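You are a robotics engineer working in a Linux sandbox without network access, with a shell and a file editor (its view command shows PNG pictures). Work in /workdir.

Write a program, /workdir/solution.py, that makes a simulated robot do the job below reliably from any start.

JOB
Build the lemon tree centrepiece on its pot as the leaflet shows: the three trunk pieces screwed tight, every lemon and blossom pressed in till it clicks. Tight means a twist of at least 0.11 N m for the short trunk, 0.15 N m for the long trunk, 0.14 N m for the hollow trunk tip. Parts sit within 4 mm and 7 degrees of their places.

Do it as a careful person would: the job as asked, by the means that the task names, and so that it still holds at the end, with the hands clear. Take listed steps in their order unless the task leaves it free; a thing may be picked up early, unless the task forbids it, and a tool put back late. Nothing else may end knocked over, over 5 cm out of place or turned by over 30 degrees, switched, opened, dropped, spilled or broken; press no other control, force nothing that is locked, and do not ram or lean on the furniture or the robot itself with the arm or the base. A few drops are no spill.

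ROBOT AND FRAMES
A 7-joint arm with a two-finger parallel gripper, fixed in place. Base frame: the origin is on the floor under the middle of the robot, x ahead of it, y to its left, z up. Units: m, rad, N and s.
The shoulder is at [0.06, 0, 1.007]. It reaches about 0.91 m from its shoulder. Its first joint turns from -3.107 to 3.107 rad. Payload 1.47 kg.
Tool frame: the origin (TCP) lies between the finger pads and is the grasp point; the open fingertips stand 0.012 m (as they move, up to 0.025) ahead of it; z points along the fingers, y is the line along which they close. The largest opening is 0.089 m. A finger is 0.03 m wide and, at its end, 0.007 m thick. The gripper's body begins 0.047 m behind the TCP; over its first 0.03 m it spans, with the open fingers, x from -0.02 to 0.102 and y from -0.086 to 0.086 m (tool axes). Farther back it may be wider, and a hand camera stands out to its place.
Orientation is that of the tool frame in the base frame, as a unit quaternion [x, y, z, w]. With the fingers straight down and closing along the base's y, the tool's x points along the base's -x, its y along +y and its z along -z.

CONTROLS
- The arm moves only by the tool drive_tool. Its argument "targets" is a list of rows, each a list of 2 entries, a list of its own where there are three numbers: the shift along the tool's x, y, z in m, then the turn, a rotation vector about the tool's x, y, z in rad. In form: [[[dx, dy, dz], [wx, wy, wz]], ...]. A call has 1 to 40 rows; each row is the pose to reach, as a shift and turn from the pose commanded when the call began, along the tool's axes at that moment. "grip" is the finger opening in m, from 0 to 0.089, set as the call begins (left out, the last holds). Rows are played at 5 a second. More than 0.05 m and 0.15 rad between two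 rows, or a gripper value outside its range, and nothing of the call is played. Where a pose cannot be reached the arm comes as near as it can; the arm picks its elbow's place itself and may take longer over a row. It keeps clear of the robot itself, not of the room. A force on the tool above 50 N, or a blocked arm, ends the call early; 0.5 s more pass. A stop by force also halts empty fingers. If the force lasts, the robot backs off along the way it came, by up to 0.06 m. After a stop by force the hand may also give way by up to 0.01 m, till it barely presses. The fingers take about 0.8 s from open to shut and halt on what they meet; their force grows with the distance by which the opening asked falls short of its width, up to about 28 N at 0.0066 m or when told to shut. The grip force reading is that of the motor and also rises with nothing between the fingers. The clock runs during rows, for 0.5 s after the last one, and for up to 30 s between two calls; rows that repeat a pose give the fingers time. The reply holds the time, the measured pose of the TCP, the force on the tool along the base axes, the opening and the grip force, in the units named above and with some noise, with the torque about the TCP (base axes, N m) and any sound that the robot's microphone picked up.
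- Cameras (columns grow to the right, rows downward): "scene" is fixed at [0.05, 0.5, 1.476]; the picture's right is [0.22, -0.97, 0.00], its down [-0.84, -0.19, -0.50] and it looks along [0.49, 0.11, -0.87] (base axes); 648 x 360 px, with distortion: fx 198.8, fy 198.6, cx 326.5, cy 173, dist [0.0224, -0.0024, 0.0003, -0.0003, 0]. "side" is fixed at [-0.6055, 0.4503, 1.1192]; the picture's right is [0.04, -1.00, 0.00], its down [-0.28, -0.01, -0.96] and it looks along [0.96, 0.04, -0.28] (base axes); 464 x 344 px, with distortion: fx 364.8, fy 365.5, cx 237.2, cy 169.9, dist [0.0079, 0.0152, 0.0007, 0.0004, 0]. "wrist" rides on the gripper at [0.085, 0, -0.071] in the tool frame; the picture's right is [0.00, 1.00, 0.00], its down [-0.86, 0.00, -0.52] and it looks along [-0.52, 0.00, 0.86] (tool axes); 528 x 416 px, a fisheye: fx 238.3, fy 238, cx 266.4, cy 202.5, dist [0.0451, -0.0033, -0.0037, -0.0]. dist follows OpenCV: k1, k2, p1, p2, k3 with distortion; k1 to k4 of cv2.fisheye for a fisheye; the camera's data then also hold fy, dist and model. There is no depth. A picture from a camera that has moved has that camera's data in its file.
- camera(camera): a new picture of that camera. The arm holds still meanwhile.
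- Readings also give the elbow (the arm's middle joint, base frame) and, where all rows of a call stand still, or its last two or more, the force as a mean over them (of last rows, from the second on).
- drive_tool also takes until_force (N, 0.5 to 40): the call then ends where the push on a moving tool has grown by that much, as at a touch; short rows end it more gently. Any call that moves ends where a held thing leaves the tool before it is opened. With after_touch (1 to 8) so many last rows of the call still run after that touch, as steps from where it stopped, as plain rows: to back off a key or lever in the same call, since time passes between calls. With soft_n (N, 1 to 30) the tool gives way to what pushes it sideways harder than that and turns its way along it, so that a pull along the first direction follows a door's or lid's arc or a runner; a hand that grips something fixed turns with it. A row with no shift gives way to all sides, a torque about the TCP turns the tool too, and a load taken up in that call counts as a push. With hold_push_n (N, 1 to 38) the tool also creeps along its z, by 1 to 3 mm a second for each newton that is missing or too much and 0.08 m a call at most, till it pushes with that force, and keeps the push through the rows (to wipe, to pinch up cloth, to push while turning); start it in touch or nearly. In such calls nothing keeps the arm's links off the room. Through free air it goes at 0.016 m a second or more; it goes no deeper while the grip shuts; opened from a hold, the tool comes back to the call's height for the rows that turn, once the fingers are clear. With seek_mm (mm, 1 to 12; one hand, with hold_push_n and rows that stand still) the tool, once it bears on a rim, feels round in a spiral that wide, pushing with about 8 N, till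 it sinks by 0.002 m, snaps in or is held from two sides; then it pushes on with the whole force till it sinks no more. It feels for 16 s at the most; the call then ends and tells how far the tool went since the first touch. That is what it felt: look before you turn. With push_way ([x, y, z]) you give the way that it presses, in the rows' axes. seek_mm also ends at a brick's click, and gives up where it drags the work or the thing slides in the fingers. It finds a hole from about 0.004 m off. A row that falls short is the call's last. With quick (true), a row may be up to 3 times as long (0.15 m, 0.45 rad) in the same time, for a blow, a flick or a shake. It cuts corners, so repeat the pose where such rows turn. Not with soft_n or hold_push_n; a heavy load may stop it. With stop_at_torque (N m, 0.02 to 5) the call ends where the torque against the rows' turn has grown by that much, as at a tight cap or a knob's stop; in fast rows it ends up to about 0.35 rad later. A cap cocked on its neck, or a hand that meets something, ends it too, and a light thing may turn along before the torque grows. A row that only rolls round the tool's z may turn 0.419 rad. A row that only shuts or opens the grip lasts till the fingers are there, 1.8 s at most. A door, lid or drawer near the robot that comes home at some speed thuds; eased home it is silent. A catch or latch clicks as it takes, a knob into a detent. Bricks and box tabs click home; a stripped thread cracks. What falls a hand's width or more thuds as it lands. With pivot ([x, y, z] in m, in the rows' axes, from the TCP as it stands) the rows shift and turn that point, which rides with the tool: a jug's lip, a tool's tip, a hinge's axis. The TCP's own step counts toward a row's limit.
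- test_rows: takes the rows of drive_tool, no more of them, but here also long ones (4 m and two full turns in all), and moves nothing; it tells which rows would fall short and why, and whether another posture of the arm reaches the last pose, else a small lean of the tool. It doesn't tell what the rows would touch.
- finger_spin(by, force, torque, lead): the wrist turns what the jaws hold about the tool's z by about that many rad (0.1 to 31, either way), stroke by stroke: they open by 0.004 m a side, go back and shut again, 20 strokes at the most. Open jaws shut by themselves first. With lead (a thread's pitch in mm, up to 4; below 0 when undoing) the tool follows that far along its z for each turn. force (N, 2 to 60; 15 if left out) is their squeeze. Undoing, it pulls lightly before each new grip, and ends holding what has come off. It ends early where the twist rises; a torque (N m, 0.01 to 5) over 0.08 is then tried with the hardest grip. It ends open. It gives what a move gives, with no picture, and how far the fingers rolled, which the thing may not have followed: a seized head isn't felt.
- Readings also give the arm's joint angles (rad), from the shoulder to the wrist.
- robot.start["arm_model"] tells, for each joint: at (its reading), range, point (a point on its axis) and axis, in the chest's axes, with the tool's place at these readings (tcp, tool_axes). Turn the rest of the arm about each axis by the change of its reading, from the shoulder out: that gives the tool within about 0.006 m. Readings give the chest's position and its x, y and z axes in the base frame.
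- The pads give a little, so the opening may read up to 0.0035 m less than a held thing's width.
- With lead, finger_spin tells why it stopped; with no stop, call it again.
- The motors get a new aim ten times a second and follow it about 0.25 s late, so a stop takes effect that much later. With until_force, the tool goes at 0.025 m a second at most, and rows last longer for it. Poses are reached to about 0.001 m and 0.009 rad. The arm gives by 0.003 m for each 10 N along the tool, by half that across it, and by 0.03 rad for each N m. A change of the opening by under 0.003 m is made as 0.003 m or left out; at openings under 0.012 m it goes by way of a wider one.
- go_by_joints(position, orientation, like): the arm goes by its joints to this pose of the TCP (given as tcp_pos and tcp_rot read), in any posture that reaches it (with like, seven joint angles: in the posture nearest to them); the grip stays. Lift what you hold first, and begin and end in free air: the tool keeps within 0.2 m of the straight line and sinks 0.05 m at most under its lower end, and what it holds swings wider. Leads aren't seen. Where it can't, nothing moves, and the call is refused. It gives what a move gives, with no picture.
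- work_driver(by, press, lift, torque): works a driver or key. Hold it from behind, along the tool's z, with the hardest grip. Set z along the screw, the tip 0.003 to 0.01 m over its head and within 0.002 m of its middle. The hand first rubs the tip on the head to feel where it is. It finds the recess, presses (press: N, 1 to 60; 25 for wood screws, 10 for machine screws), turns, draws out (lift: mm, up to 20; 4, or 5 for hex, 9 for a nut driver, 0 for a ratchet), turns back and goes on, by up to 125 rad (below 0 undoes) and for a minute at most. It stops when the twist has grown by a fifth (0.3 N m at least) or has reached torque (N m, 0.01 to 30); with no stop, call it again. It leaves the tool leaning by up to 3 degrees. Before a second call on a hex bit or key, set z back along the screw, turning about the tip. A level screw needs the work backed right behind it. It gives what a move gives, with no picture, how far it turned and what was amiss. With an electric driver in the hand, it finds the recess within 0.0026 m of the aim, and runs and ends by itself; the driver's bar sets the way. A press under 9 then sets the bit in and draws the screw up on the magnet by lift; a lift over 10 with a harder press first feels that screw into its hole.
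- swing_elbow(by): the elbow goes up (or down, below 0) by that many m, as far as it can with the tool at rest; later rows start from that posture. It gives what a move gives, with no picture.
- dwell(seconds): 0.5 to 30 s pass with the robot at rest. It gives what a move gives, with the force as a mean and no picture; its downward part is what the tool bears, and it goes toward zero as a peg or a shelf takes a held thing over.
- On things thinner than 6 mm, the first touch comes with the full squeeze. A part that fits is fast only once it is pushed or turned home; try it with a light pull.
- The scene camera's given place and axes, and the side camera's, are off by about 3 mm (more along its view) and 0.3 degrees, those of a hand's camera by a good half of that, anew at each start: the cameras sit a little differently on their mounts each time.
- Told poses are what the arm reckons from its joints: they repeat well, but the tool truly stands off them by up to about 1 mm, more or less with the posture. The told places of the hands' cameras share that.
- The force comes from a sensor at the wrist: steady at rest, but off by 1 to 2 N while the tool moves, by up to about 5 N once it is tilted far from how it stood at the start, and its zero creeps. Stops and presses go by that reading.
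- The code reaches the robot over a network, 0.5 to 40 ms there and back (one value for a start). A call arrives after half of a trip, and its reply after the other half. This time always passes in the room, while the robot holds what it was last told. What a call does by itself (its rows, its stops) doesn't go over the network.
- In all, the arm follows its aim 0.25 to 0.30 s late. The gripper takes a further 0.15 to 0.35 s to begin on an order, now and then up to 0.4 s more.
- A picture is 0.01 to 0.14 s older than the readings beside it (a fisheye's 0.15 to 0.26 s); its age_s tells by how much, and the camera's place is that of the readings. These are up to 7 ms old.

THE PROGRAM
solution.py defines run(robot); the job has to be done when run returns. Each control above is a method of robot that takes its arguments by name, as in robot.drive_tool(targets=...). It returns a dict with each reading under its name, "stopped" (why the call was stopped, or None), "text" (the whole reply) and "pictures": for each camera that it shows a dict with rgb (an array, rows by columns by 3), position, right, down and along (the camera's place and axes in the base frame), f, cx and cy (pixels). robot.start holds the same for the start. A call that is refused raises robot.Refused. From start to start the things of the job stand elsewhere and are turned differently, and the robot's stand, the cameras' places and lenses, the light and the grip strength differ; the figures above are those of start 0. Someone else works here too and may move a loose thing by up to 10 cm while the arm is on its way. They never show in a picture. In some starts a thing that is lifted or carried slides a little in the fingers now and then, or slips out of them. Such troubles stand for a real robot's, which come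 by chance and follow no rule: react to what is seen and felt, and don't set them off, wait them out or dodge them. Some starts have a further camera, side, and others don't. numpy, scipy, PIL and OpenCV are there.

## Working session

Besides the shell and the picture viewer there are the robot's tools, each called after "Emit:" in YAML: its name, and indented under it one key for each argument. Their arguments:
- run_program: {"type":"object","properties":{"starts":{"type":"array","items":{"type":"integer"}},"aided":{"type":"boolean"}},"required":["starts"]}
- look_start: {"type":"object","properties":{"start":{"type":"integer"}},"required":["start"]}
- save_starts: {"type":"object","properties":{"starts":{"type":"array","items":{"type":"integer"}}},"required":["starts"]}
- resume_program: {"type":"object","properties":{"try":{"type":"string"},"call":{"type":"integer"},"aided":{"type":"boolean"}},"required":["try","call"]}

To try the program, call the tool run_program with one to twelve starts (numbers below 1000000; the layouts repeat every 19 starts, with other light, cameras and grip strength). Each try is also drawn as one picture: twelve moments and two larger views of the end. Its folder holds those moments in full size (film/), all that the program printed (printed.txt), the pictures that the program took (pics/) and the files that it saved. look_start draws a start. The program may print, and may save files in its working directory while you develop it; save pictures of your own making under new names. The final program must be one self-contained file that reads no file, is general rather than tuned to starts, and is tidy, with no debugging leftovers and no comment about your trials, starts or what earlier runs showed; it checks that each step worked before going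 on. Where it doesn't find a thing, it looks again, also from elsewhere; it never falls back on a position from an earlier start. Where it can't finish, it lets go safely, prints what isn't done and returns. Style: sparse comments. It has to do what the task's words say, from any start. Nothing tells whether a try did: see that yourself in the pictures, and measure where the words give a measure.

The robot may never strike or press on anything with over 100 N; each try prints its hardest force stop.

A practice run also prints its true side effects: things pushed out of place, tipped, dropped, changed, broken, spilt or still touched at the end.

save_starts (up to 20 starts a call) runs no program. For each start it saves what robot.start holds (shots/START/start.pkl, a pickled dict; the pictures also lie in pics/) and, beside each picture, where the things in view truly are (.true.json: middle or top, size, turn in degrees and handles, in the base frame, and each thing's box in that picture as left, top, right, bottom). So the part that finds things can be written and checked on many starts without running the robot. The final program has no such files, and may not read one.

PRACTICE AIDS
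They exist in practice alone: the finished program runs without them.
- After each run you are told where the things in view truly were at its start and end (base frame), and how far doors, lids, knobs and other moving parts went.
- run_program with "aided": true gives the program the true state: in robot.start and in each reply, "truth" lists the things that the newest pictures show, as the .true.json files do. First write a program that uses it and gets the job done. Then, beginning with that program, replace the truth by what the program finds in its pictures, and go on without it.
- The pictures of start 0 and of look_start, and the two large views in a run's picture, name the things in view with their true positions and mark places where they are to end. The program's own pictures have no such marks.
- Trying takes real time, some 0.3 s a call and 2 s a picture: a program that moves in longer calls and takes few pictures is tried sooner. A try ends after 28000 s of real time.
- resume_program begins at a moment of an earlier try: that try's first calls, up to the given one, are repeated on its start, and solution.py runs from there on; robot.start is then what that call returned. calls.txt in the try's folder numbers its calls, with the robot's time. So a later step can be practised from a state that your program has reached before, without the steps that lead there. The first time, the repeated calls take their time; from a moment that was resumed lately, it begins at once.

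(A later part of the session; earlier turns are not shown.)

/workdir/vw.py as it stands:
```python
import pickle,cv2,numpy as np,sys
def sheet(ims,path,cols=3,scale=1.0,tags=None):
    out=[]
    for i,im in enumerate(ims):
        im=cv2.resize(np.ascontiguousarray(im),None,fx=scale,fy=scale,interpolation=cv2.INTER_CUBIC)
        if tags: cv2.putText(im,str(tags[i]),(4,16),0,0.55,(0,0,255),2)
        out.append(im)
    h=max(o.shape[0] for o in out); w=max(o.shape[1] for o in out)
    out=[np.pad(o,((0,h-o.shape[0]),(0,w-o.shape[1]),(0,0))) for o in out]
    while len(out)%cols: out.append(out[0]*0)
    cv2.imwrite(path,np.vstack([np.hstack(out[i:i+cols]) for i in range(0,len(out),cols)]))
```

```bash
cd /workdir && cat src/e_hand.py src/f_room.py src/g_build.py
```

```text
# ---------------------------------------------------------------- the hand

STILL = [[0.0] * 3] * 2


class Hand:
    """The robot's controls in base coordinates."""

    def __init__(self, robot):
        self.robot, self.reading = robot, robot.start
        lens = robot.start["pictures"]["wrist"]
        axes = np.array([lens["right"], lens["down"], lens["along"]]).T
        self.mount = np.r_[(lens["position"] - self.p) @ self.R, rotvec(self.R.T @ axes)]
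        self.tint, self.clicks = TABLE_TINT, 0

    @property
    def p(self):
        return np.array(self.reading["tcp_pos"])

    @property
    def R(self):
        return Rotation.from_quat(self.reading["tcp_rot"]).as_matrix()

    @property
    def width(self):
        return self.reading["width"]

    @property
    def force(self):
        return np.array(self.reading.get("mean force", self.reading["force"]))

    @property
    def twist(self):
        return self.reading["ft_torque"][2]

    @property
    def joints(self):
        return np.array(self.reading["joint angles"])

    def call(self, control, **arguments):
        try:
            self.reading = getattr(self.robot, control)(**arguments)
        except self.robot.Refused as refusal:
            raise Refusal(f"{control} was refused: {refusal}")
        self.clicks += any(line.startswith("heard") and "snap" in line for line in self.reading["text"].splitlines())
        return self.reading["stopped"]

    def jump(self, p, R):
        q = posture(p, R)
        if q is None:
            raise Refusal("a pose is out of reach")
        if self.call("go_by_joints", position=p.tolist(), orientation=Rotation.from_matrix(R).as_quat().tolist(),
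                     like=q.tolist()):
            raise Trouble("the arm was stopped on its way")

    def shift(self, shift, turn=np.zeros(3), step=0.03, rest=0, **options):
        """Moves in a straight line; tells whether something stopped it."""
        count = min(int(max(np.linalg.norm(shift) / step, np.linalg.norm(turn) / 0.12)) + 1, 40 - rest)
        rows = [[(shift @ self.R * i / count).tolist(), (turn @ self.R * i / count).tolist()]
                for i in range(1, count + 1)]
        return self.call("drive_tool", targets=rows + rows[-1:] * rest, **options)

    def go(self, p, R=None, **options):
        return self.shift(p - self.p, turn=np.zeros(3) if R is None else rotvec(R @ self.R.T), **options)

    def slide(self, shift, step=0.03):
        if self.shift(shift, step=step):
            raise Trouble("the hand was stopped on its way")

    def follow(self, poses, step):
        """Moves through these poses, by at most one step a row."""
        places, turns = zip((self.p, self.R), *poses)
        places, turns = np.array(places), Rotation.from_matrix(np.array(turns))
        lengths = np.maximum(np.linalg.norm(np.diff(places, axis=0), axis=1) / step,
                             (turns[1:] * turns[:-1].inv()).magnitude() / 0.13)
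        arc = np.r_[0, np.cumsum(lengths + 1e-6)]
        marks = np.linspace(0, arc[-1], int(arc[-1]) + 2)[1:]
        track = list(zip(np.stack([np.interp(marks, arc, c) for c in places.T], -1), Slerp(arc, turns)(marks).as_matrix()))
        for i in range(0, len(track), 40):
            rows = [[((p - self.p) @ self.R).tolist(), rotvec(self.R.T @ R).tolist()] for p, R in track[i:i + 40]]
            if self.call("drive_tool", targets=rows) or not self.is_at(*track[i:i + 40][-1], 0.012):
                raise Trouble("the hand was stopped on its way")

    def is_at(self, p, R, tolerance):
        return np.linalg.norm(p - self.p) < tolerance and np.linalg.norm(rotvec(R @ self.R.T)) < 8 * tolerance

    def steer(self, point, target, tolerance=0.00035):
        """Brings a point, given in the tool frame, to a target. Small steps overshoot, so they are cut short."""
        for _ in range(4):
            error = target - self.p - self.R @ point
            size = np.linalg.norm(error)
            if size < tolerance:
                return
            if self.shift(error * (1 if size > 0.002 else 0.55), step=0.012, rest=2, until_force=6):
                raise Trouble("the hand met something")

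    def grip(self, width):
        self.call("drive_tool", targets=[STILL], grip=float(min(width, WIDEST)))

    def look(self):
        self.call("dwell", seconds=0.8)
        picture = self.robot.camera(camera="wrist")["pictures"]["wrist"]
        return View(picture, self.p, self.R, self.width, self.mount, self.tint)


# ---------------------------------------------------------------- room to move

def leaflet_points(foot, turn):
    along, up = np.meshgrid(np.arange(-0.22, 0.221, 0.01), np.arange(0, 0.311, 0.01))
    edge = foot + along.reshape(-1, 1) * level(turn + np.pi / 2)
    up = up.reshape(-1, 1)
    return np.r_[edge + up * (np.sin(0.5) * level(turn) + np.cos(0.5) * UP), edge + (0.19 - 0.14 * up) * level(turn)
                 + up * np.cos(0.5) * UP]


def fence_points(corners):
    """A wall round the far sides of the table, for whatever stands beyond them."""
    middle, points = corners.mean(0), []
    for a, b in zip(corners, np.roll(corners, 1, 0)):
        outward = unit((a + b) / 2 - middle)
        if outward @ unit(SHOULDER[:2] - middle) < 0.6:
            points += [[*p, z] for p in np.linspace(a, b, 50) + 0.06 * outward for z in np.arange(TABLE, 1.0, 0.025)]
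    return np.array(points)


def box_gap(coordinates, boxes):
    boxes = np.array(boxes)
    outside = np.maximum(boxes[..., :1] - coordinates, coordinates - boxes[..., 1:]).clip(0)
    return np.sqrt((outside ** 2).sum(1).min(initial=1.0))


def clearance(cloud, p, R, width, held=None, floor=TABLE):
    """The least distance from the hand, and what it holds, to a level floor and to these points."""
    boxes = finger_boxes(width) + [PALM, CAMERA_BOX, WRIST_BOX]
    x, y, z = local = R.T @ (cloud - p).T
    x, y, z = local = local[:, (abs(x - 0.01) < 0.13) & (abs(y) < 0.125) & (abs(z + 0.07) < 0.21)]
    ends = np.array(boxes) * R[2, :, None]
    lowest = min(ends.min(2).sum(1).min(), (ends * [[1], [-1], [1]]).min(2).sum(1).min())
    gap = min(p[2] + lowest - floor, box_gap(np.array([x, abs(y), z]), boxes))
    if held is not None:
        x, y, z = held.turn.T @ (local - held.base[:, None])
        gap = min(gap, held.carried(p, R).points[:, 2].min() - floor,
                  box_gap(np.array([np.hypot(x, y), z]), [((0, held.kind.radius), (0, held.kind.height))]))
    return gap


def forearm_clearance(cloud, q):
    joints = forward(q)[2]
    spine = np.r_[np.linspace(joints[3], joints[4], 10), joints[6:]]
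    return cdist(cloud[cloud[:, 2] > spine[:, 2].min() - 0.1], spine).min(initial=1.0) - 0.06


def grip_on(part, R, depth, aside=0.0):
    """The pose in the tool frame of a part that is gripped with this orientation, so far behind the fingertips."""
    contact = [aside, 0, fingertip(part.kind.width) - depth]
    return part.seen_from(part.at(part.kind.grip_height) - R @ contact, R)


def is_askew(held):
    return abs(held.axis[1]) > 0.2


def opening(held):
    """How wide the fingers open to come down round a part."""
    x, y, _ = held.points.T
    return 2 * abs(y[abs(x) < 0.022]).max() + 0.01 if is_askew(held) else held.kind.width + PICK_GAP


def tool_pose(part, held):
    """Where the tool is when the part that it holds has this pose."""
    R = part.turn @ held.turn.T
    return part.base - R @ held.base, R


def spun(part, angle):
    return Part(part.kind, part.base, part.turn @ rot(angle * UP), part.match)


def ease(cloud, part, held, width, rises):
    """How freely the hand can come straight down on a part, or with it: 0 or less where it cannot."""
    p, R = tool_pose(part, held)
    near, gap = cloud[apart(cloud, p - 0.08 * R[:, 2]) < 0.15 + 0.15 * np.hypot(*R[:2, 2])], 1.0
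    for rise in rises:
        gap = min(gap, clearance(near, p + rise * UP, R, width))
        if gap < 0.0025:
            return gap - 0.0025
    q = posture(p, R)
    if q is None or posture(p + max(rises) * UP, R) is None or forearm_clearance(cloud, q) < 0.005:
        return -1.0
    awkward = 0.1 * abs(q[6]) / np.pi + 0.3 * ramp(abs(q[6]), 2.5, 3) + 0.5 * ramp(-abs(q[5]), -0.5, 0)
    return (min(gap / 0.01, 1) + 0.3 * min(gap / 0.03, 1)) * (1 - 0.7 * awkward)


def lowest_pass(cloud, p, R, width, held, floor, margin):
    """The least height, not under p, from which upward the hand keeps this margin."""
    near = cloud[apart(cloud, p - 0.08 * R[:, 2]) < 0.16 + 0.15 * np.hypot(*R[:2, 2])]
    z = near[:, 2].max(initial=floor) + 0.14
    while z > p[2]:
        spare = min(clearance(near, np.r_[p[:2], z], R, width, held, floor), 0.04) - margin
        if spare < 0.002:
            break
        z -= spare
    return max(z, p[2])


def within_reach(p, R, near):
    """The pose's place, drawn toward the middle of the arm's range if need be, and the joint angles there."""
    for share in np.arange(0, 0.25, 0.015):
        place = p + share * np.sign(0.45 - apart(p, SHOULDER)) * level(heading(p))
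        q = posture(place, R, near)
        if q is not None:
            return place, q
    return p, None


def route(cloud, start, q0, end, width, held):
    """Poses that lead from over the start to over the end; None where there is no free way."""
    (p0, R0), (p1, R1), q1 = start, end, posture(*end)
    if q1 is None or clearance(cloud, p1, R1, width, held) < 0.001:
        return None
    count = int(max(abs(q1 - q0)[:6].max() / 0.04, abs(q1 - q0)[6] / 0.12)) + 2
    joints = np.linspace(q0, q1, count)
    places, turns = map(np.array, zip(start, *(forward(q)[:2] for q in joints[1:])))
    # A part is carried low. The empty hand passes over the height of any part, wherever that may stand by now.
    places[1:-1, 2] = min(p0[2], p1[2]) if held else np.linspace(p0[2], p1[2], count)[1:-1]
    floor = TABLE + (0.08 if held is None and apart(p0, p1) > 0.12 else 0)
    margins = np.minimum(0.022, 0.008 + 0.004 * np.minimum(np.arange(count), np.arange(count)[::-1]))
    heights = ndimage.maximum_filter1d([lowest_pass(cloud, p, R, width, held, floor, margin)
                                        for p, R, margin in zip(places, turns, margins)], 3)
    places[:, 2] = np.minimum(np.maximum.accumulate(heights), np.maximum.accumulate(heights[::-1])[::-1])
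    poses = []
    for p, R, q in zip(places, turns, joints):
        p, q = within_reach(p, R, q)
        if q is None or min(clearance(cloud, p, R, width, held), forearm_clearance(cloud, q)) < 0.004:
            return None
        poses.append((p, R))
    for (low, R), (high, _) in ((start, poses[0]), (end, poses[-1])):
        gaps = [clearance(cloud, p, R, width, held) for p in np.linspace(low, high, 12)]
        if min(gaps) < min(0.002, gaps[0] - 0.001):
            return None
    return poses


# ---------------------------------------------------------------- the scene

KIT = [SHORT_TRUNK, LARGE_WREATH, LONG_TRUNK] + [LEMON] * 7 + [BLOSSOM] * 4 + [SMALL_WREATH, TRUNK_TIP, LEAFY_LEMON]


class Scene:
    """What stands where, and the moves and looks that find it out."""

    def __init__(self, robot):
        self.hand = Hand(robot)
        self.fixed, self.loose, self.built = np.zeros((0, 3)), [], []
        self.held = self.table = self.leaflet = self.front = None

    def cloud(self, without=None):
        return np.concatenate([self.fixed] + [p.points for p in self.loose + self.built if p is not without])

    def missing(self):
        kinds = list(KIT)
        for part in self.built[1:]:
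            kinds.remove(part.kind)
        return kinds

    def reach(self, p, R):
        """Goes to a pose if there is a free way to it."""
        hand = self.hand
        poses = route(self.cloud(), (hand.p, hand.R), hand.joints, (p, R), hand.width, self.held)
        if poses is None:
            return False
        step = 0.025 if self.held else 0.045
        if not hand.is_at(*poses[0], 0.004):
            hand.slide(poses[0][0] - hand.p, step)
        if not hand.is_at(*poses[-1], 0.012):
            hand.follow(poses[1:], step)
        try:
            hand.jump(*poses[-1])
        except Refusal:
            hand.follow(poses[-1:], step)
        if not hand.is_at(p, R, 0.003):
            hand.slide(p - hand.p, min(step, 0.03))
        return True

    def travel(self, *poses):
        if not any(self.reach(*pose) for pose in poses):
            raise Trouble("there is no free way")

    def look_from(self, poses):
        return [self.hand.look() for pose in poses if self.reach(*pose)]

    @staticmethod
    def outlook(direction, radius, z, turn, tilt=0.0):
        return np.r_[(SHOULDER + radius * level(direction))[:2], z], orientation(direction + turn, tilt)

    def find_pot(self):
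        hand, views = self.hand, []
        for radius, directions in ((0.38, (-0.7, 0, 0.7)), (0.45, (1.2, 0.35, -0.35, -1.2))):
            for direction in directions:
                hand.jump(*self.outlook(direction, radius, 1.05, 2.9))
                views.append(hand.look())
            colour = table_colour(views, TABLE_TINT, [0.16, 0.12, 0.08, 0.05, 0.03])
            hand.tint = TABLE_TINT if colour is None else colour / colour[0]
            for view in views:
                view.classify(hand.tint)
            chart = Chart(views, (0.4, 0), 0.7, 0.005)
            for foot, _ in chart.peaks(chart.standing(POT), 0.4, 0.1):
                return Part(POT, foot)
        raise Trouble("the pot was not found")

    def calibrate_on(self, pot):
        hand, views, ahead = self.hand, [], heading(pot.base)
        poses = [(pot.at(0.27), turn, 0) for turn in (2.6, 0.5, -1.6)]
        poses += [(pot.at(0.16), turn, 0) for turn in (-2.6, -0.9, 0.9, 2.6)]
        poses += [(pot.at(0.2) + 0.07 * side * level(ahead + np.pi / 2), 2.6, 0) for side in (-1, 1)]
        poses += [(pot.at(0.2) - 0.07 * level(ahead), 0, 0.3)]
        for p, turn, tilt in poses:
            hand.jump(p, orientation(ahead + turn, tilt))
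            views.append(hand.look())
        hand.mount, pot = calibrate(pot, views, hand.mount)
        note("mount", mm(hand.mount), pot.base)  # DEV
        self.built = [pot]

    def look_round(self, point):
        return self.look_from([(point, orientation(heading(point) + turn)) for turn in (2.1, 0, -2.1)])

    def survey(self):
        """Finds the tree and the parts that are still to be built in."""
        pot = self.built[0]
        ahead = heading(pot.base)
        views = self.look_from([self.outlook(ahead + a, 0.38, 1.05, 2.9) for a in (1.1, 0.55, 0, -0.55, -1.1)]
                               + [self.outlook(ahead + a, 0.58, 1.07, 0, 0.3) for a in (-0.8, -0.27, 0.27, 0.8)])
        if len(views) < 3:
            raise Trouble("the table cannot be overlooked")
        self.follow_tree(views)
        further = [self.outlook(ahead + a, 0.5, 1.06, 1.5 * np.sign(a)) for a in (0.9, 0.4, -0.4, -0.9)]
        wanted, examined = self.missing(), []
        for _ in range(5):
            chart = Chart([v.past(self.built) for v in views], pot.base, 0.72, 0.003)
            if self.table is None:
                self.table = chart.table_top()
                foot, self.front = Chart(views, pot.base, 0.7, 0.005).leaflet(ahead)
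                self.leaflet = leaflet_points(foot, self.front)
                self.fixed = np.r_[self.leaflet, fence_points(self.table), chart.trays(chart.within(self.table))]
            self.loose = identify(chart, chart.within(self.table) & ~chart.within(self.leaflet), wanted)
            note("round", len(views), len(self.loose), len(wanted), [(p.kind.name, mm(p.base), round(p.match, 2)) for p in self.loose if not p.upright])  # DEV
            count = len(views)
            if len(self.loose) < len(wanted):
                views, further = views + self.look_from(further), []
            for part in self.loose:
                if not part.upright and len(examined) < 6 and all(apart(part.middle, p) > 0.015 for p in examined):
                    examined.append(part.middle)
                    views += self.look_round(part.middle + 0.11 * UP)
            if len(views) == count:
                break
        for part in self.loose: note("found", part.kind.name, part.base, "%.2f" % part.match, "" if part.upright else part.axis)  # DEV

    def follow_tree(self, views):
        """Moves the tree to where these views show its green top, if that is clearly elsewhere."""
        base = self.built[0].base
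        height, radius = (0.114, 0.086) if len(self.built) > 2 else (0.069, 0.0616)
        chart = Chart(views, base, 0.24)
        score = chart.share("green", height, (radius - 0.014, radius - 0.002)) - chart.share(
            "green", height, (radius + 0.004, radius + 0.016))
        for foot, value in chart.peaks(score * (apart(chart.grid, base) < 0.13), 0.2, 1, 1):
            note("tree", mm(foot - base), value)  # DEV
            if apart(foot, base) > 0.012 and score[len(score) // 2, len(score) // 2] < 0.7 * value:
                self.shift_tree(foot - base)

    def shift_tree(self, shift):
        for part in self.built:
            part.base = part.base + shift * [1, 1, 0]

    def measure(self, part, views, spread):
        found = fit(part, views, spread)
        if found.match < 0.3 and part.kind.period:
            found = fit(turned_to_match(part, views), views, spread)
        note("measure", part.kind.name, mm(found.base - part.base), mm(rotvec(found.turn @ part.turn.T)), "%.2f" % found.match, found.base, versus(found, views[-1]))  # DEV
        if found.match < 0.22:
            raise Trouble(f"the {part.kind.name} is not where it was")
        return found

    def measure_tree(self, part, views):
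        """Measures a part of the tree anew, and moves the rest along with it."""
        above = [p for p in self.built if p.base[2] > part.base[2]]
        found = self.measure(part, [v.past(above) for v in views],
                             [0.002, 0.002, 0.001, 0.002, 0.002, 0.05 * bool(part.kind.period)])
        self.shift_tree(found.base - part.base)
        part.base, part.turn = found.base, found.turn

    def look_at_tree(self):
        top = self.built[0].base * [1, 1, 0] + (max(p.points[:, 2].max() for p in self.built) + 0.06) * UP
        views = self.look_round(top)
        if not views:
            raise Trouble("the tree cannot be overlooked")
        return views

    def in_front(self, view, part):
        return [p for p in self.loose + self.built if p is not part and apart(p.base, part.base) < 0.25
                and np.linalg.norm(p.at(0.03) - view.eye) < np.linalg.norm(part.at(0.03) - view.eye)]

    def check_neighbours(self, view, part):
        for other in self.loose:
            if other is not part and apart(other.base, part.base) < 0.2:
                if is_gone(other, view.past(self.in_front(view, other))):
                    raise Trouble(f"a {other.kind.name} has moved")

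    def is_empty(self):
        return self.hand.width < (0.004 if is_askew(self.held) else self.held.kind.width - 0.008)

    def check_hold(self):
        if self.is_empty():
            kind, self.held = self.held.kind, None
            raise Trouble(f"the {kind.name} is not in the hand")

    def look_in_hand(self):
        """Takes a picture and follows a slide of the held part; returns the view past that part."""
        view = self.hand.look()
        self.check_hold()
        guess, close = self.held.carried(view.tcp, view.tool), view.limited_to(view.round_fingers)
        firm = fit(guess, [close], [0.0003, 0.0003, 0.0003, 0.004, 0.006, 0.01], view.tool, reaches=(3, 2, 2))
        slid = fit(guess, [close], [0.002, 0.0005, 0.004, 0.005, 0.05, 0.01], view.tool, reaches=(12, 7, 4, 2.5, 2))
        found = slid if slid.match > firm.match + 0.08 else firm
        for f in (firm, slid): note("held", f is found, mm(f.seen_from(view.tcp, view.tool).base - self.held.base), mm(view.tool.T @ rotvec(f.turn @ guess.turn.T)), "%.2f" % f.match, versus(f, view))  # DEV
        self.held = found.seen_from(view.tcp, view.tool)
        return view.past([found])
```

```bash
cd /workdir && cat src/h_plan.py src/i_build.py
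```

```text
# ---------------------------------------------------------------- choosing a grip

TILTS = (0, 0.15, -0.15, 0.3, -0.3, 0.42, -0.45, 0.52, 0.62, -0.6, 0.75, -0.75, 0.9, -0.9, 1.05, -1.05, 1.2, -1.2,
         1.35, -1.35, 1.57, -1.57)
SPINS = np.arange(0, 2 * np.pi, np.pi / 12)


@dataclass(eq=False)
class Seat:
    """Where a part's foot ends, on the part that bears it. entry: how far it slides in, or on, to get there."""
    kind: Kind
    bearer: Part
    offset: np.ndarray
    entry: float
    turn: np.ndarray = field(default_factory=lambda: np.eye(3))

    @property
    def place(self):
        return Part(self.kind, self.bearer.base + self.bearer.turn @ self.offset, self.turn)


def socket_seats(kind, bearer, offsets):
    return [Seat(kind, bearer, s - SOCKET * UP, SOCKET, rot(bearing(bearer.turn @ s) * UP)) for s in offsets]


def table_seats(kind, cloud, table):
    """The freest spots on the table for standing a part down."""
    spots = np.array([SHOULDER + r * level(a) for r in np.arange(0.34, 0.67, 0.04) for a in np.arange(-2, 2, 0.06)])
    inside = np.array([cv2.pointPolygonTest(table, (float(x), float(y)), True) for x, y, _ in spots])
    room = np.minimum(cdist(spots[:, :2], cloud[::3, :2]).min(1), inside - 0.04).clip(max=0.13)
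    room -= 0.05 * abs(apart(spots, SHOULDER) - 0.5)
    seats = []
    while room.max() > kind.radius + 0.005 and len(seats) < 3:
        spot = spots[room.argmax()]
        seats.append(Seat(kind, Part(kind, np.r_[spot[:2], TABLE]), np.zeros(3), 0.0))
        room[apart(spots, spot) < 0.1] = 0
    return seats


def beds(part, spots):
    """Ways to lay a lying part down on these spots, just as it lies but turned round the vertical."""
    floor = TABLE + TRAY * (part.points[:, 2].min() > TABLE + TRAY / 2)
    for spot, angle in product(spots, (2.6, -2.6, 1.9, -1.9, 1.0, -1.0)):
        turn = rot((heading(spot.bearer.base) + angle - bearing(part.axis)) * UP)
        offset = turn @ (part.base - np.r_[part.middle[:2], floor])
        yield Seat(part.kind, spot.bearer, offset, 0.0, turn @ part.turn)


def rated_grips(cloud, part, orientations):
    """The grips on a part with these orientations that the hand has room for: (ease, pose in the hand)."""
    kind, found = part.kind, []
    depths = [kind.grip_depth] if part.upright else (0.012, 0.008, 0.005)
    # Close over a surface, there may be room only for the lower corner of tilted pads.
    corners = [0.01] if kind in WREATHS else [0] if part.upright or kind in LEMONS else [0, 0.01]
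    for R, depth, corner in product(orientations, depths, corners):
        held = grip_on(part, R, depth, -corner * np.clip(R[2, 0] / 0.3, -1, 1))
        if R[2, 2] < -0.35 and opening(held) < WIDEST:
            firmness = 1 if part.upright else (depth / 0.012) ** 1.5 * (1 - 20 * corner)
            found.append((firmness * ease(cloud, part, held, opening(held), (0, 0.03, 0.07)), held))
    return sorted((g for g in found if g[0] > 0), key=lambda g: -g[0])


def landing(cloud, held, seats):
    """The freest way to bring a held part to one of these seats: (ease, seat, spin)."""
    kind, options = held.kind, [(-1, None, 0)]
    # Spins count from the hand, so that one of them lies squarely between a socket's neighbours.
    spins = np.arange(0, 6.28, kind.period) if kind.period else SPINS + bearing(held.turn[1]) - np.pi / 2
    width = opening(held) if is_askew(held) else kind.width + RELEASE_GAP
    for seat in seats:
        place = seat.place
        # Near seats suit more grips, so they are kept for last.
        favour = 1 + 3 * (apart(place.base, SHOULDER) - apart(seat.bearer.base, SHOULDER))
        options += [(favour * ease(cloud, spun(place, spin), held, width, (0, 0.025, 0.06)), seat, spin)
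                    for spin in (spins if place.upright else [0])]
    return max(options, key=lambda option: option[0])


def lean_of(part, held):
    return between(tool_pose(part, held)[1][:, 2], -UP)


def best_grip(cloud, part, seats):
    """The square grip that leaves the hand the most room both at a part and at a seat, or None."""
    best, chosen = -np.inf, None
    for tilt in TILTS:
        if best < 1.3 - abs(tilt):
            orientations = [part.turn @ orientation(spin, tilt) for spin in (SPINS if part.upright else (0, np.pi))]
            for first, held in rated_grips(cloud, part, orientations)[:1 if part.upright and not part.kind.period else 6]:
                second = landing(cloud, held, seats)[0]
                score = min(first, second) + 0.1 * (first + second) - max(abs(tilt), lean_of(part, held))
                if second > 0 and score > best:
                    best, chosen = score, held
    if chosen: note("plan", part.kind.name, part.base, "score %.2f" % best, "tilt %.2f" % np.arcsin(-chosen.axis[0]), "entry", seats[0].entry)  # DEV
    return chosen


def fetching_grip(cloud, part, spots, seats):
    """Any grip on a lying part, and a bed for it from which it can be brought to one of the seats; or None."""
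    orientations = [orientation(bearing(part.axis) + spin, tilt) for spin in SPINS
                    for tilt in (0, 0.3, -0.3, 0.6, 0.85, 1.05)]
    grips = sorted(rated_grips(cloud, part, orientations),
                   key=lambda g: 0.5 * lean_of(part, g[1]) + 0.7 * abs(g[1].axis[1]) - g[0])
    for bed in beds(part, spots):
        held = next((held for _, held in grips[:12] if landing(cloud, held, [bed])[0] > 0.2), None)
        if held is not None and best_grip(cloud, bed.place, seats) is not None:
            return held, [bed]
    return None


def gets_shut_in(cloud, part, pot):
    """Whether the grown tree will keep the hand from a part."""
    crown = rod(0.065, 0.18, 0.27) if part.kind in LEMONS else rod(0.01, 0.18, 0.24)
    cloud = np.r_[cloud, pot.base + skin(rod(0.085, 0.1, 0.18) + crown, 0.01)]
    return not any(rated_grips(cloud, part, [orientation(spin, tilt) for spin in SPINS]) for tilt in TILTS[:11])


def first_leg(cloud, part, seats, spots, detours):
    """A grip on a part and where to bring it, on a way to the seats with the given detours; or None."""
    goal = spots if "stand" in detours else seats
    if "lay" in detours:
        return None if part.upright else fetching_grip(cloud, part, spots, goal)
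    held = best_grip(cloud, part, goal)
    return held and (held, goal)


# ---------------------------------------------------------------- building

TIGHT = {SHORT_TRUNK: 0.11, LONG_TRUNK: 0.15, TRUNK_TIP: 0.14}
GIVE = 0.00055
ATTEMPTS = 10


class Builder(Scene):
    def __init__(self, robot):
        super().__init__(robot)
        self.setbacks, self.origin = 0, None

    def foot(self):
        return self.hand.p + self.hand.R @ self.held.base

    # -- picking

    def free_spots(self, kind, cloud):
        pot = self.built[0].base
        return table_seats(kind, np.r_[cloud, np.linspace(pot, pot + 0.3 * level(heading(pot)), 60)], self.table)

    def plan(self, seats):
        """A part, a grip on it, and where to bring it: to these seats, or to a stopover."""
        kind = seats[0].kind
        if kind is SHORT_TRUNK or kind is LONG_TRUNK:
            for part in (p for p in self.loose if p.kind not in KIT[:3] and p.upright):
                cloud = self.cloud(part)
                if gets_shut_in(cloud, part, self.built[0]):
                    if leg := first_leg(cloud, part, seats, self.free_spots(part.kind, cloud), ("stand",)):
                        return part, *leg
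        parts = sorted((p for p in self.loose if p.kind is kind), key=lambda p: apart(p.base, SHOULDER))
        parts = sorted(parts[len(seats) - 1::-1] + parts[len(seats):], key=lambda p: p.upright)
        for detours, part in product(((), ("lay",), ("stand",), ("lay", "stand")), parts):
            cloud = self.cloud(part)
            if leg := first_leg(cloud, part, seats, self.free_spots(kind, cloud), detours):
                note("detours", detours)  # DEV
                return part, *leg
        raise Trouble(f"no {kind.name} can be reached" if parts else f"no {kind.name} was found")

    def pick(self, part, held, wary):
        hand, kind, guess, views = self.hand, part.kind, copy(part), []
        lean = 0.0 if part.upright else 0.06
        spread = [0.004, 0.004, 0.002, lean, lean, 2 * lean + 0.05 * bool(kind.period)]

        def look_again():
            view = hand.look()
            if not views and wary:
                self.check_neighbours(view, part)
            views.append(view.past(self.in_front(view, part)))
            self.measure(part, views[-1:], spread)
            found = self.measure(guess, views, spread)
            part.base, part.turn = found.base, found.turn if part.upright else resting(found.axis)

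        hand.grip(opening(held))
        p, R = tool_pose(part, held)
        overhead = -(R @ LENS) * [1, 1, 0]
        self.travel(*[(p + rise * UP + share * overhead, R) for rise in (0.1, 0.15, 0.07) for share in (0.75, 0.35, 0)])
        look_again()
        p, R = tool_pose(part, held)
        above = max(0.035, part.points[:, 2].max() + 0.012 - (p + 0.025 * R[:, 2])[2])
        self.travel((p + above * UP, R), (p + 0.7 * above * UP, R))
        look_again()
        middle = held.at(kind.grip_height)
        hand.steer(middle, part.at(kind.grip_height) + (hand.p - p)[2] * UP, 0.001)
        hand.steer(middle, part.at(kind.grip_height), 0.0006)
        look_again()
        hand.steer(middle, part.at(kind.grip_height))
        self.held, self.setbacks, self.origin = part.seen_from(hand.p, hand.R), 0, part
        self.loose.remove(part)
        hand.grip(0)
        self.check_hold()
        hand.slide(0.035 * UP, 0.012)
        self.look_in_hand()

    # -- placing

    def bear_down(self, zero, force, floor, step=0.002):
        """Lowers the held part until it bears with this force, clicks or reaches the floor; gives way sideways."""
        hand, clicks = self.hand, self.hand.clicks
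        for _ in range(40):
            load = hand.force - zero
            if load[2] >= force or self.foot()[2] <= floor or hand.clicks > clicks:
                break
            aside = 0.0002 * (load - np.clip(load, -0.7, 0.7)) * [1, 1, 0]
            down = min(step, GIVE * (force - load[2]) + 0.0004) if load[2] > 1 else step
            if hand.shift(aside - down * UP, rest=2):
                raise Trouble("the hand was stopped as it pushed")
        return hand.force[2] - zero[2]

    def unload(self, zero):
        for _ in range(4):
            load = self.hand.force - zero
            if np.linalg.norm(load) < 1.5:
                return
            self.hand.shift(load * [0.0002, 0.0002, 0.85 * GIVE], step=0.004, rest=2)

    def approach(self, seat, spin):
        """Brings the held part just over its seat, measuring both on the way."""
        views = []
        for stops in (((0.04, 0.3), (0.04, 0), (0.07, 0), (0.1, 0)), ((0.015, 0),), ((0.015, 0),)):
            p, R = tool_pose(spun(seat.place, spin), self.held)
            if len(views) == 2 and np.linalg.norm(rotvec(R @ self.hand.R.T)) < 0.025:
                return
            overhead = -(R @ LENS) * [1, 1, 0]
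            self.travel(*[(p + (seat.entry + rise) * UP + share * overhead, R) for rise, share in stops])
            views.append(self.look_in_hand())
            if seat.entry and seat.kind not in WREATHS and unit(views[-1].eye - seat.place.at(seat.entry))[2] > 0.45:
                self.measure_tree(seat.bearer, views)

    def feel_in(self, seat):
        """Tries the likeliest spots with light touches until the held part enters; returns the force at rest."""
        hand, aim = self.hand, seat.place.base + seat.entry * UP
        ticks = np.arange(-0.003, 0.0031, 0.0001)
        spots = aim + np.stack(np.meshgrid(ticks, ticks, [0.0]), -1).reshape(-1, 3)
        odds = np.exp(-0.5 * (apart(spots, aim) / 0.0008) ** 2) + 0.01 * np.exp(-apart(spots, aim) / 0.001)
        rim, rise = aim[2], 0.003
        for touch in range(16 + 12 * self.setbacks):
            hand.steer(self.held.base, np.r_[spots[odds.argmax(), :2], rim + rise])
            zero = hand.force
            self.bear_down(zero, 1.5, rim - 0.004, 0.0015)
            self.check_hold()
            foot, load = self.foot(), hand.force - zero
            note("peck", touch, mm(foot - aim), load)  # DEV
            if foot[2] < rim - 0.0033:
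                return zero
            rim, rise = (foot[2] if touch == 0 else max(rim, foot[2])), 0.0012
            odds *= 1 - 0.97 * np.exp(-(apart(spots, foot) / 0.00055) ** 4)
            # A chamfer pushes toward the hole.
            odds *= np.exp(unit((spots - foot)[:, :2]) @ load[:2] / max(load[2], 1.5))
            hand.slide(0.003 * UP)
        raise Trouble(f"the {seat.kind.name} does not go in")

    def let_go(self, zero):
        self.unload(zero)
        width, self.held = max(self.hand.width, self.held.kind.width), None
        self.hand.grip(width + RELEASE_GAP)

    def put_down(self, spots=None):
        """Sets the held part on a free spot of the table or, failing that, back where it was."""
        hand, kind, cloud = self.hand, self.held.kind, self.cloud()
        room, seat, spin = landing(cloud, self.held, spots or self.free_spots(kind, cloud))
        if room <= 0 or self.setbacks > 2 or (is_askew(self.held) and not spots):
            seat, spin = Seat(kind, self.origin, np.zeros(3), 0.0, self.origin.turn), 0
        part, width = spun(seat.place, spin), opening(self.held)
        self.approach(seat, spin)
        hand.steer(self.held.base, part.base + 0.005 * UP, 0.002)
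        zero = hand.force
        self.bear_down(zero, 1.5, part.base[2] - 0.012, 0.0015)
        part.base = np.r_[self.foot()[:2], part.base[2]]
        self.loose.append(part)
        self.let_go(zero)
        hand.grip(width)
        hand.slide(0.06 * UP, 0.012)

    def place(self, seats):
        """Puts the held part into one of these seats and returns that; puts it down if this grip will not do."""
        hand, kind = self.hand, self.held.kind
        room, seat, spin = landing(self.cloud(), self.held, seats)
        if room <= 0 or is_askew(self.held) or kind is not seat.kind:
            return self.put_down()
        self.approach(seat, spin)
        clicks, floor = hand.clicks, seat.place.base[2]
        zero = self.feel_in(seat)
        if kind in WREATHS:
            hand.shift((floor + 0.004 - self.foot()[2]) * UP, step=0.0015, rest=2, until_force=3)
        load = self.bear_down(zero, 4, floor - 0.006) if hand.clicks == clicks else 4
        note("down", mm(self.foot() - seat.place.base), load)  # DEV
        self.check_hold()
        if load < 2 or self.foot()[2] > floor + 0.009:
            raise Trouble(f"the {kind.name} does not come to its seat")
        if kind not in TRUNKS + WREATHS and hand.clicks == clicks:
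            self.bear_down(zero, 26, floor - 0.006)
            note("pressed", mm(self.foot() - seat.place.base), hand.force - zero, hand.clicks - clicks)  # DEV
        part = Part(kind, seat.place.base, hand.R @ self.held.turn if kind.period else np.eye(3))
        part.fast = kind in WREATHS or (kind not in TRUNKS and hand.clicks > clicks)
        self.built.append(part)
        if kind in TRUNKS:
            self.unload(zero)
            part.base = np.r_[self.foot()[:2], floor]
        self.let_go(zero)
        return seat

    # -- fastening

    def come_over(self, part, grips, width, height):
        """Brings the upright hand to a height over its freest grip on a part that is built in; returns that grip."""
        cloud = self.cloud(part)
        held = max(grips, key=lambda held: ease(cloud, part, held, width, (0, 0.025, 0.06)))
        p, R = tool_pose(part, held)
        self.hand.slide(0.05 * UP, 0.012)
        self.hand.grip(width)
        self.travel((p + height * UP, R))
        return held

    def screw_tight(self, part):
        hand, kind = self.hand, part.kind
        upright = grip_on(part, orientation(0), kind.grip_depth)
        offset = hand.p + hand.R @ upright.base - part.base
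        if between(hand.R[:, 2], -UP) > 0.03 or np.abs(offset - THREAD * UP).max() > 0.004:
            self.come_over(part, [spun(upright, spin) for spin in SPINS], kind.width + PICK_GAP, 0.06)
        hand.steer(upright.base, part.base + THREAD * UP, 0.0005)
        R = rot(max(hand.joints[6] - 2.0, 0) * UP) @ hand.R
        left = 2 * np.pi * THREAD / PITCH + 9
        while left > 0.5:
            stopped = hand.call("finger_spin", by=min(left, 31.0), force=15.0, torque=0.12, lead=1000 * PITCH)
            left -= np.inf if stopped else max(hand.reading["fingers rolled"], 3)
        # The thread turns on stiffly for a few degrees; it is home once a fresh grip meets a high twist at once.
        for _ in range(3):
            hand.go(hand.p, R, rest=1)
            zero, twists = hand.twist, []
            hand.grip(0)
            while len(twists) < 12 and max(twists, default=0) < 0.27:
                hand.shift(np.zeros(3), turn=-0.03 * UP, rest=2)
                twists.append(hand.twist - zero)
            note("twists", np.round(twists, 2))  # DEV
            hand.grip(kind.width + RELEASE_GAP)
            if max(twists[:3]) > 0.2 and max(twists) > 0.23:
                return
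        if max(twists) < TIGHT[kind] + 0.03:
            raise Trouble(f"the {kind.name} does not come tight")

    def press_home(self, part):
        """Presses on a part's top with the shut fingers until it clicks."""
        hand, top = self.hand, max(shape.points[:, 2].max() for shape in part.kind.shapes)
        turn = orientation(0).T
        under = Part(part.kind, (fingertip(0) + top) * UP, turn)
        held = self.come_over(part, [spun(under, spin) for spin in SPINS], 0.0, 0.035)
        self.held, clicks = held, hand.clicks
        try:
            hand.steer(held.base, part.base + 0.009 * UP, 0.001)
            zero = hand.force
            self.bear_down(zero, 34, part.base[2] - 0.008)
            note("topped", mm(self.foot() - part.base), hand.force - zero, hand.clicks - clicks)  # DEV
            self.unload(zero)
        finally:
            self.held = None
        if hand.clicks == clicks:
            raise Trouble(f"the {part.kind.name} does not click")

    def fasten(self, part):
        if not part.fast:
            (self.screw_tight if part.kind in TRUNKS else self.press_home)(part)
            part.fast = True
        self.hand.slide(0.06 * UP, 0.012)

    def inspect(self):
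        """Measures the tree's two topmost trunk pieces or wreaths anew."""
        views = self.look_at_tree()
        for part in [p for p in self.built if p.kind in TRUNKS + WREATHS][-2:]:
            if part.kind in WREATHS or part is self.built[-1]:
                self.measure_tree(part, views)

    # -- the job

    def recover(self):
        """Backs off after a setback and, unless it tries once more with what it holds, takes stock again."""
        hand = self.hand
        self.setbacks += 1
        if self.held is not None:
            hand.call("dwell", seconds=1.0)
            if self.is_empty():
                self.held = None
        if hand.p[2] < 1.05:
            hand.shift(0.04 * UP, step=0.012)
        if self.held is not None and self.setbacks > 1:
            self.put_down()
        if self.held is None:
            self.survey()

    def mount(self, seats):
        """Builds one part into one of these seats, and strikes that seat off."""
        seat, trouble = None, None
        for attempt in range(ATTEMPTS):
            try:
                if trouble:
                    trouble = None
                    self.recover()
                if seat is None:
                    if self.held is None:
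                        part, held, goal = self.plan(seats)
                        self.pick(part, held, wary=attempt == 0)
                        if goal is not seats:
                            self.put_down(goal)
                    if self.held is not None:
                        seat = self.place(seats)
                    if seat is None and not self.loose[-1].upright:
                        self.survey()
                if seat is not None:
                    self.fasten(self.built[-1])
                    if seat.kind in TRUNKS + WREATHS:
                        self.inspect()
                    seats.remove(seat)
                    return self.built[-1]
            except Trouble as error:
                trouble = error
                print("Setback:", trouble)
        raise trouble or Trouble(f"no grip brings the {seats[0].kind.name} to its seat")

    def fill(self, seats):
        return [self.mount(seats) for _ in range(len(seats))][-1]

    def build(self):
        self.calibrate_on(self.find_pot())
        self.survey()
        pot = self.built[0]
        short = self.fill([Seat(SHORT_TRUNK, pot, 0.07 * UP, 0.016)])
        large = self.fill([Seat(LARGE_WREATH, short, 0.032 * UP, STUD, rot(self.front * UP))])
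        long = self.fill([Seat(LONG_TRUNK, large, HUB * UP, 0.016)])
        self.fill(socket_seats(LEMON, large, LOWER_SOCKETS))
        self.fill(socket_seats(BLOSSOM, large, BLOSSOM_SOCKETS))
        facing = self.front + np.pi + wrap(bearing(large.turn[:, 0]) - self.front, np.pi / 2)
        small = self.fill([Seat(SMALL_WREATH, long, 0.06 * UP, STUD, rot(facing * UP))])
        tip = self.fill([Seat(TRUNK_TIP, small, HUB * UP, 0.016)])
        self.fill(socket_seats(LEMON, small, UPPER_SOCKETS))
        self.fill([Seat(LEAFY_LEMON, tip, (0.046 - SOCKET) * UP, SOCKET)])

    def withdraw(self):
        """Puts down what is still held and takes the hand clear."""
        hand = self.hand
        if self.held is not None:
            self.put_down()
        if hand.p[2] < 1.15:
            hand.slide(0.05 * UP, 0.012)
        hand.grip(WIDEST)
        if self.built:
            ahead = heading(self.built[0].base)
            self.travel(*[self.outlook(ahead + turn, 0.38, 1.2, 0) for turn in (0.8, -0.8)])


def run(robot):
    builder = Builder(robot)
    for step in builder.build, builder.withdraw:
        try:
            step()
        except Trouble as trouble:
            print("Stopped:", trouble)
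    undone = [p.kind for p in builder.built[1:] if not p.fast] + builder.missing()
    print("Not done: " + ", ".join(kind.name for kind in undone) if undone else "The lemon tree is built.")
```

```bash
cd /workdir && cat devtail.py x_chaos.py st.py sh.sh dv.py; ls; ls runs | tail -30
```

```text
# ================= dev harness
import pickle, traceback, time
np.set_printoptions(precision=4, suppress=True, linewidth=220)
_log = open("log.txt", "w"); _meta = []; _state = {"n": 0, "truth": None}
def note(*a): _log.write("#%d " % _state["n"] + " ".join(map(str, a)) + "\n"); _log.flush()
def mm(v): return np.round(np.asarray(v) * 1e3, 1)
_print = print
def print(*a): note("PRINT", *a); _print(*a)
_KNOWN = ('time_s','tcp_pos','tcp_rot','force','ft_torque','width','grasp_force','joint angles','elbow','chest position','chest axes',"joints allow a turn about the tool's z of",'mean force','stopped')
class Spy:
    def __init__(s, robot): s.r = robot; s.start = robot.start; s.Refused = robot.Refused
    def __getattr__(s, name):
        def call(**k):
            try: r = getattr(s.r, name)(**k)
            except s.Refused as e: note("   REFUSED", name, e); raise
            _state["n"] += 1
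            if name == "camera": _state["truth"] = r.get("truth"); return r
            if name != "test_rows":
                extra = [l[:130] for l in r["text"].split("\n") if l.split(":")[0] not in _KNOWN]
                opts = {a: b for a, b in k.items() if a not in ("targets", "position", "orientation", "like", "seconds")}
                if name != "dwell" or extra:
                    note("  >", name[:5], *opts.values(), "t%.0f" % r["time_s"], mm(r["tcp_pos"]), "M" if "mean force" in r else "F", np.round(r.get("mean force", r["force"]), 1), "Tz", r["ft_torque"][2], "w", r["width"], (r["stopped"] or "")[:70], extra or "")
            return r
        return call
_look = Hand.look
def _spy_look(self, *a, **k):
    v = _look(self, *a, **k); v.n = _state["n"]; v.truth = _state["truth"]
    _meta.append((v.n, self.p, self.R, self.width, self.mount.copy(), self.tint, v.truth)); return v
Hand.look = _spy_look
_run = run
def run(robot):
    t0 = time.time()
    try: _run(Spy(robot))
    except BaseException: note(traceback.format_exc()); raise
    finally: pickle.dump(_meta, open("meta.pkl", "wb")); note("END real %.0f s" % (time.time() - t0))
_NAME = {LEMON:'lemon pick',BLOSSOM:'blossom pick',SHORT_TRUNK:'short trunk',LONG_TRUNK:'long trunk',TRUNK_TIP:'hollow trunk tip',LARGE_WREATH:'large leaf wreath',SMALL_WREATH:'small leaf wreath'}
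_MID = {LEMON:.037,BLOSSOM:.0255,SHORT_TRUNK:.039,LONG_TRUNK:.053,TRUNK_TIP:.023,LARGE_WREATH:.015,SMALL_WREATH:.015}
def versus(part, view):
    T = [t for t in (getattr(view, "truth", None) or []) if t["name"] == _NAME.get(part.kind)]
    if not T: return ""
    c = part.at(_MID[part.kind]); t = min(T, key=lambda t: np.linalg.norm(c - t["centre"]))
    return "| true-me %s tilt %s/%.1f" % (mm(t["centre"] - c), t.get("tilt"), np.degrees(between(part.axis, UP)))

# resume support: DONE parts are taken as built (from truth), MOUNT/TINT known
def resume_with(count, mount, tint, pot_xy, first=None):
    global _run
    def go(robot):
        robot.start["pictures"] = robot.camera(camera="wrist")["pictures"]
        b = Builder(robot); b.hand.mount = np.array(mount); b.hand.tint = np.array(tint)
        T = robot.camera(camera="scene")["truth"] + robot.camera(camera="wrist")["truth"]
        c = np.r_[pot_xy, TABLE]
        yaw = lambda name: rot(np.radians([t["yaw"] for t in T if t["name"] == name][0]) * UP)
        stack = [Part(POT, c)]
        for i, kind in enumerate([SHORT_TRUNK, LARGE_WREATH, LONG_TRUNK] + [LEMON] * 4 + [BLOSSOM] * 4 + [SMALL_WREATH, TRUNK_TIP] + [LEMON] * 3):
            if i >= count: break
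            if kind is SHORT_TRUNK: p = Part(kind, c + .07 * UP)
            elif kind is LARGE_WREATH: p = big = Part(kind, c + .102 * UP, yaw("large leaf wreath"))
            elif kind is LONG_TRUNK: p = Part(kind, c + .132 * UP)
            elif kind is SMALL_WREATH: p = sm = Part(kind, c + .192 * UP, yaw("small leaf wreath"))
            elif kind is TRUNK_TIP: p = Part(kind, c + .222 * UP)
            elif i < 7: p = Part(kind, big.base + big.turn @ LOWER_SOCKETS[i - 3] - SOCKET * UP)
            elif i < 11: p = Part(kind, big.base + big.turn @ BLOSSOM_SOCKETS[i - 7] - SOCKET * UP)
            else: p = Part(kind, sm.base + sm.turn @ UPPER_SOCKETS[i - 13] - SOCKET * UP)
            p.fast = True; stack.append(p)
        b.built = list(stack); todo = stack[1:]
        b.find_pot = lambda: None; b.calibrate_on = lambda pot: None
        mount0 = b.mount
        def fake(seats):
            if todo:
                p = todo.pop(0); seats.remove(min(seats, key=lambda s: apart(s.place.base, p.base))); return p
            return mount0(seats)
        b.mount = fake
        if first: first(b)
        try: b.build()
        except Trouble as t: print("Not done:", t)
    _run = go


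# dev: topples a few parts first, and goes on past a lemon or blossom that fails
_survey, _mount = Builder.survey, Builder.mount
def _chaos_survey(b):
    first = b.table is None
    _survey(b)
    rng = np.random.default_rng(int(b.hand.robot.start["pictures"]["wrist"]["rgb"].sum()))
    if not first or rng.random() > CHAOS: return
    hand = b.hand
    for kind in (BLOSSOM, LEMON, [BLOSSOM, LEAFY_LEMON, LEMON][rng.integers(3)]):
        try:
            parts = [p for p in b.loose if p.kind is kind]; part = parts[rng.integers(len(parts))]
            cloud = b.cloud(part); held = best_grip(cloud, part, table_seats(kind, cloud, b.table))
            if held is None: continue
            note("CHAOS", kind.name, part.base)
            b.pick(part, held, False)
            way = unit((np.r_[b.table.mean(0), 0] - hand.p) * [1, 1, 0] + rng.normal(size=3) * [.1, .1, 0])
            hand.shift(-.015 * UP, turn=.25 * np.cross(UP, way), step=.01)
            hand.grip(kind.width + .03); b.held = None
            hand.call("dwell", seconds=2.); hand.slide(.06 * UP)
        except Trouble as t:
            print("Setback", t); b.held = None; hand.grip(.08); hand.slide(.05 * UP)
    note("CHAOS over"); _survey(b)
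def _chaos_mount(b, seats):
    try: return _mount(b, seats)
    except Trouble as t:
        if seats[0].kind in TRUNKS + WREATHS: raise
        print("SKIPPED", seats.pop().kind.name, t)
        if b.held is not None: b.held = None; b.hand.grip(.08)
Builder.survey, Builder.mount = _chaos_survey, _chaos_mount
CHAOS = 0.6
ATTEMPTS = 6
"""One line per part: grip, pecks, final offset, setbacks."""
import sys,re,glob
for d in sorted(sum((glob.glob('/workdir/runs/'+a+'*') for a in sys.argv[1:]),[])):
    out=[]; pecks=0
    for l in open(d+'/log.txt'):
        n,_,l=l.partition(' ')
        if l.startswith('plan'): m=re.match(r'plan (.*?) \[.*tilt (\S+) entry (\S+)',l); last=m
        elif l.startswith('peck'): pecks+=1
        elif l.startswith('held True') and prev.startswith('held False'): out.append('slid')
        elif l.startswith('detours'): out.append('\n  %s %s t%s%s'%(n,last.group(1),last.group(2),'' if '()' in l else l[7:].strip()))
        elif l.startswith('down'): out.append('p%d %s'%(pecks,re.sub(' +',' ',l[5:l.index(']')+1]))); pecks=0
        elif l.startswith('pressed'): out.append('F%.0f c%s'%(float(l.split('[')[2].split(']')[0].split()[2]),l.split()[-1]))
        elif l.startswith('topped'): out.append('TOPPED c'+l.split()[-1])
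        elif l.startswith('twists'): t=[float(x) for x in l[8:-2].split()]; out.append('tw%d:%.2f'%(len(t),max(t)))
        elif l.startswith('PRINT'): out.append('%s!%s%s'%(n,l[6:].replace('Setback: ','').replace('the ','').strip()[:32],' p%d'%pecks if pecks else '')); pecks=0
        prev=l
    s=' '.join(out).replace('t-0.00','').replace('t0.00','').replace('[ ','[').replace(' ]',']')
    print(d[-7:],s if len(sys.argv)>2 and 0 else s.replace('\n  ','| '))
#!/bin/bash
# sh.sh run from to [all]
awk -v a=$2 -v b=$3 '{n=substr($1,2)+0} n>=a && n<=b' runs/$1/log.txt | if [ -z "$4" ]; then grep -v '   >\|found'; else cat; fi | sed -E 's/ +/ /g; s/\[ /[/g; s/ \]/]/g' | cut -c1-${W:-175}
import glob,pickle
note=print
exec(''.join(open(f).read() for f in sorted(glob.glob('/workdir/src/[a-z]_*.py'))))
np.set_printoptions(precision=4,suppress=True,linewidth=200)
from vw import sheet
from truth import truth
M0=np.r_[LENS,rotvec(np.array([[0,1,0],[-SIGHT[2],0,SIGHT[0]],SIGHT]).T)]
def load(path,mount=M0,tint=None):
    L=pickle.load(open(path,'rb'))
    V=[View(l[1],np.array(l[2]),Rotation.from_quat(l[3]).as_matrix(),l[4],mount,TABLE_TINT) for l in L]
    if tint is None:
        c=table_colour(V[:3],TABLE_TINT,[.16,.12,.08,.05,.03]); tint=c/c[0]
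    for v,l in zip(V,L): v.classify(tint); v.tag=l[0]; v.truth=l[5] if len(l)>5 else None
    return V,tint
def paint(v):
    o=np.zeros_like(v.rgb)
    for k,c in (('yellow',(0,255,255)),('green',(0,200,0)),('white',(255,255,255)),('brown',(0,0,255)),('table',(110,80,60))): o+=v.maps[k][...,None]/255.*c
    o=np.clip(o,0,255); o[~v.usable]*=.3; return o.astype(np.uint8)
def bgr(v,g=.7): return (255*(v.rgb[...,::-1]/255)**g).astype(np.uint8).copy()
def tri(vs,px):
    A=np.zeros((3,3));b=np.zeros(3)
    for v,p in zip(vs,px):
        d=v.ray(np.array(p,float)); M=np.eye(3)-np.outer(d,d); A+=M; b+=M@v.eye
    X=np.linalg.solve(A,b); return X,[(v.project(X)-p).round(1) for v,p in zip(vs,px)]
def draw(v,parts,h=70,sc=3,c=None):
    if c is None: c=v.project(parts[0].at(parts[0].kind.height/2))
    x,y=np.clip(c,h,[528-h,416-h]).astype(int); im=cv2.resize(bgr(v)[y-h:y+h,x-h:x+h],None,fx=sc,fy=sc,interpolation=cv2.INTER_CUBIC)
    for p in parts:
        P,N,E,W=trace(p,v,2)
        for q,e,w in zip(v.project(p.base+P@p.turn.T),E,W):
            f=lambda q:tuple((((q-[x-h,y-h]+.5)*sc-.5)*16).round().astype(int).tolist())
            cv2.circle(im,f(q),14,(255,0,0) if w>.4 else (0,0,255),-1,cv2.LINE_AA,4)
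    return im
import json,os
def loadrun(d,only=None):
    if not os.path.isdir(d): d=glob.glob('/workdir/runs/*'+d)[-1]
    meta=pickle.load(open(d+'/meta.pkl','rb'))
    files=sorted(glob.glob(d+'/pics/*_wrist.png'),key=lambda f:int(os.path.basename(f).split('_')[0]))[-len(meta):]
    F=dict(zip([m[0] for m in meta],files)); V={}
    for n,p,R,w,mount,tint,tr in meta:
        if only is not None and not only[0]<=n<=only[1]: continue
        pic=json.load(open(F[n][:-4]+'.json')); pic['rgb']=cv2.imread(F[n])[...,::-1]
        v=View(pic,p,R,w,meta[-1][4],meta[-1][5]); v.n=n; v.truth=tr; v.width=w; V[n]=v
    return V

KINDS={k.name:k for k in KIT+[POT]} 
def found(d,n):
    import re
    if not os.path.isdir(d): d=glob.glob('/workdir/runs/*'+d)[-1]
    out=[]
    for l in open(d+'/log.txt'):
        m=re.match(r'#(\d+) found (.*) \[(.*?)\] ',l)
        if m and int(m.group(1))==n: out.append(Part(KINDS[m.group(2)],np.array(m.group(3).split(),float)))
    return out
build.sh
c1.py
cal0.npy
cam.py
devtail.py
dv.py
ed.py
ev.py
feas.py
feas2.py
g1.py
g2.py
g3.py
kin.py
lg.sh
mkres.py
mock.py
pics
runs
sh.sh
shots
solution.py
src
st.py
start0
t1.py
t2.py
t3.py
tr.py
truth.py
v
vw.py
x1.py
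x2.py
x3.py
x4.py
x5.py
x6.py
x7.py
x_chaos.py
x_drop.py
xlib.py
015_start21
016_start21
017_start36
018_start21
018_start27
018_start32
018_start36
019_start36
020_start32
021_start38
021_start39
021_start41
021_start42
021_start43
021_start44
022_start39
023_start45
023_start46
023_start47
023_start48
023_start49
023_start50
024_start51
024_start52
024_start53
024_start54
024_start55
024_start56
024_start61
024_start62
```

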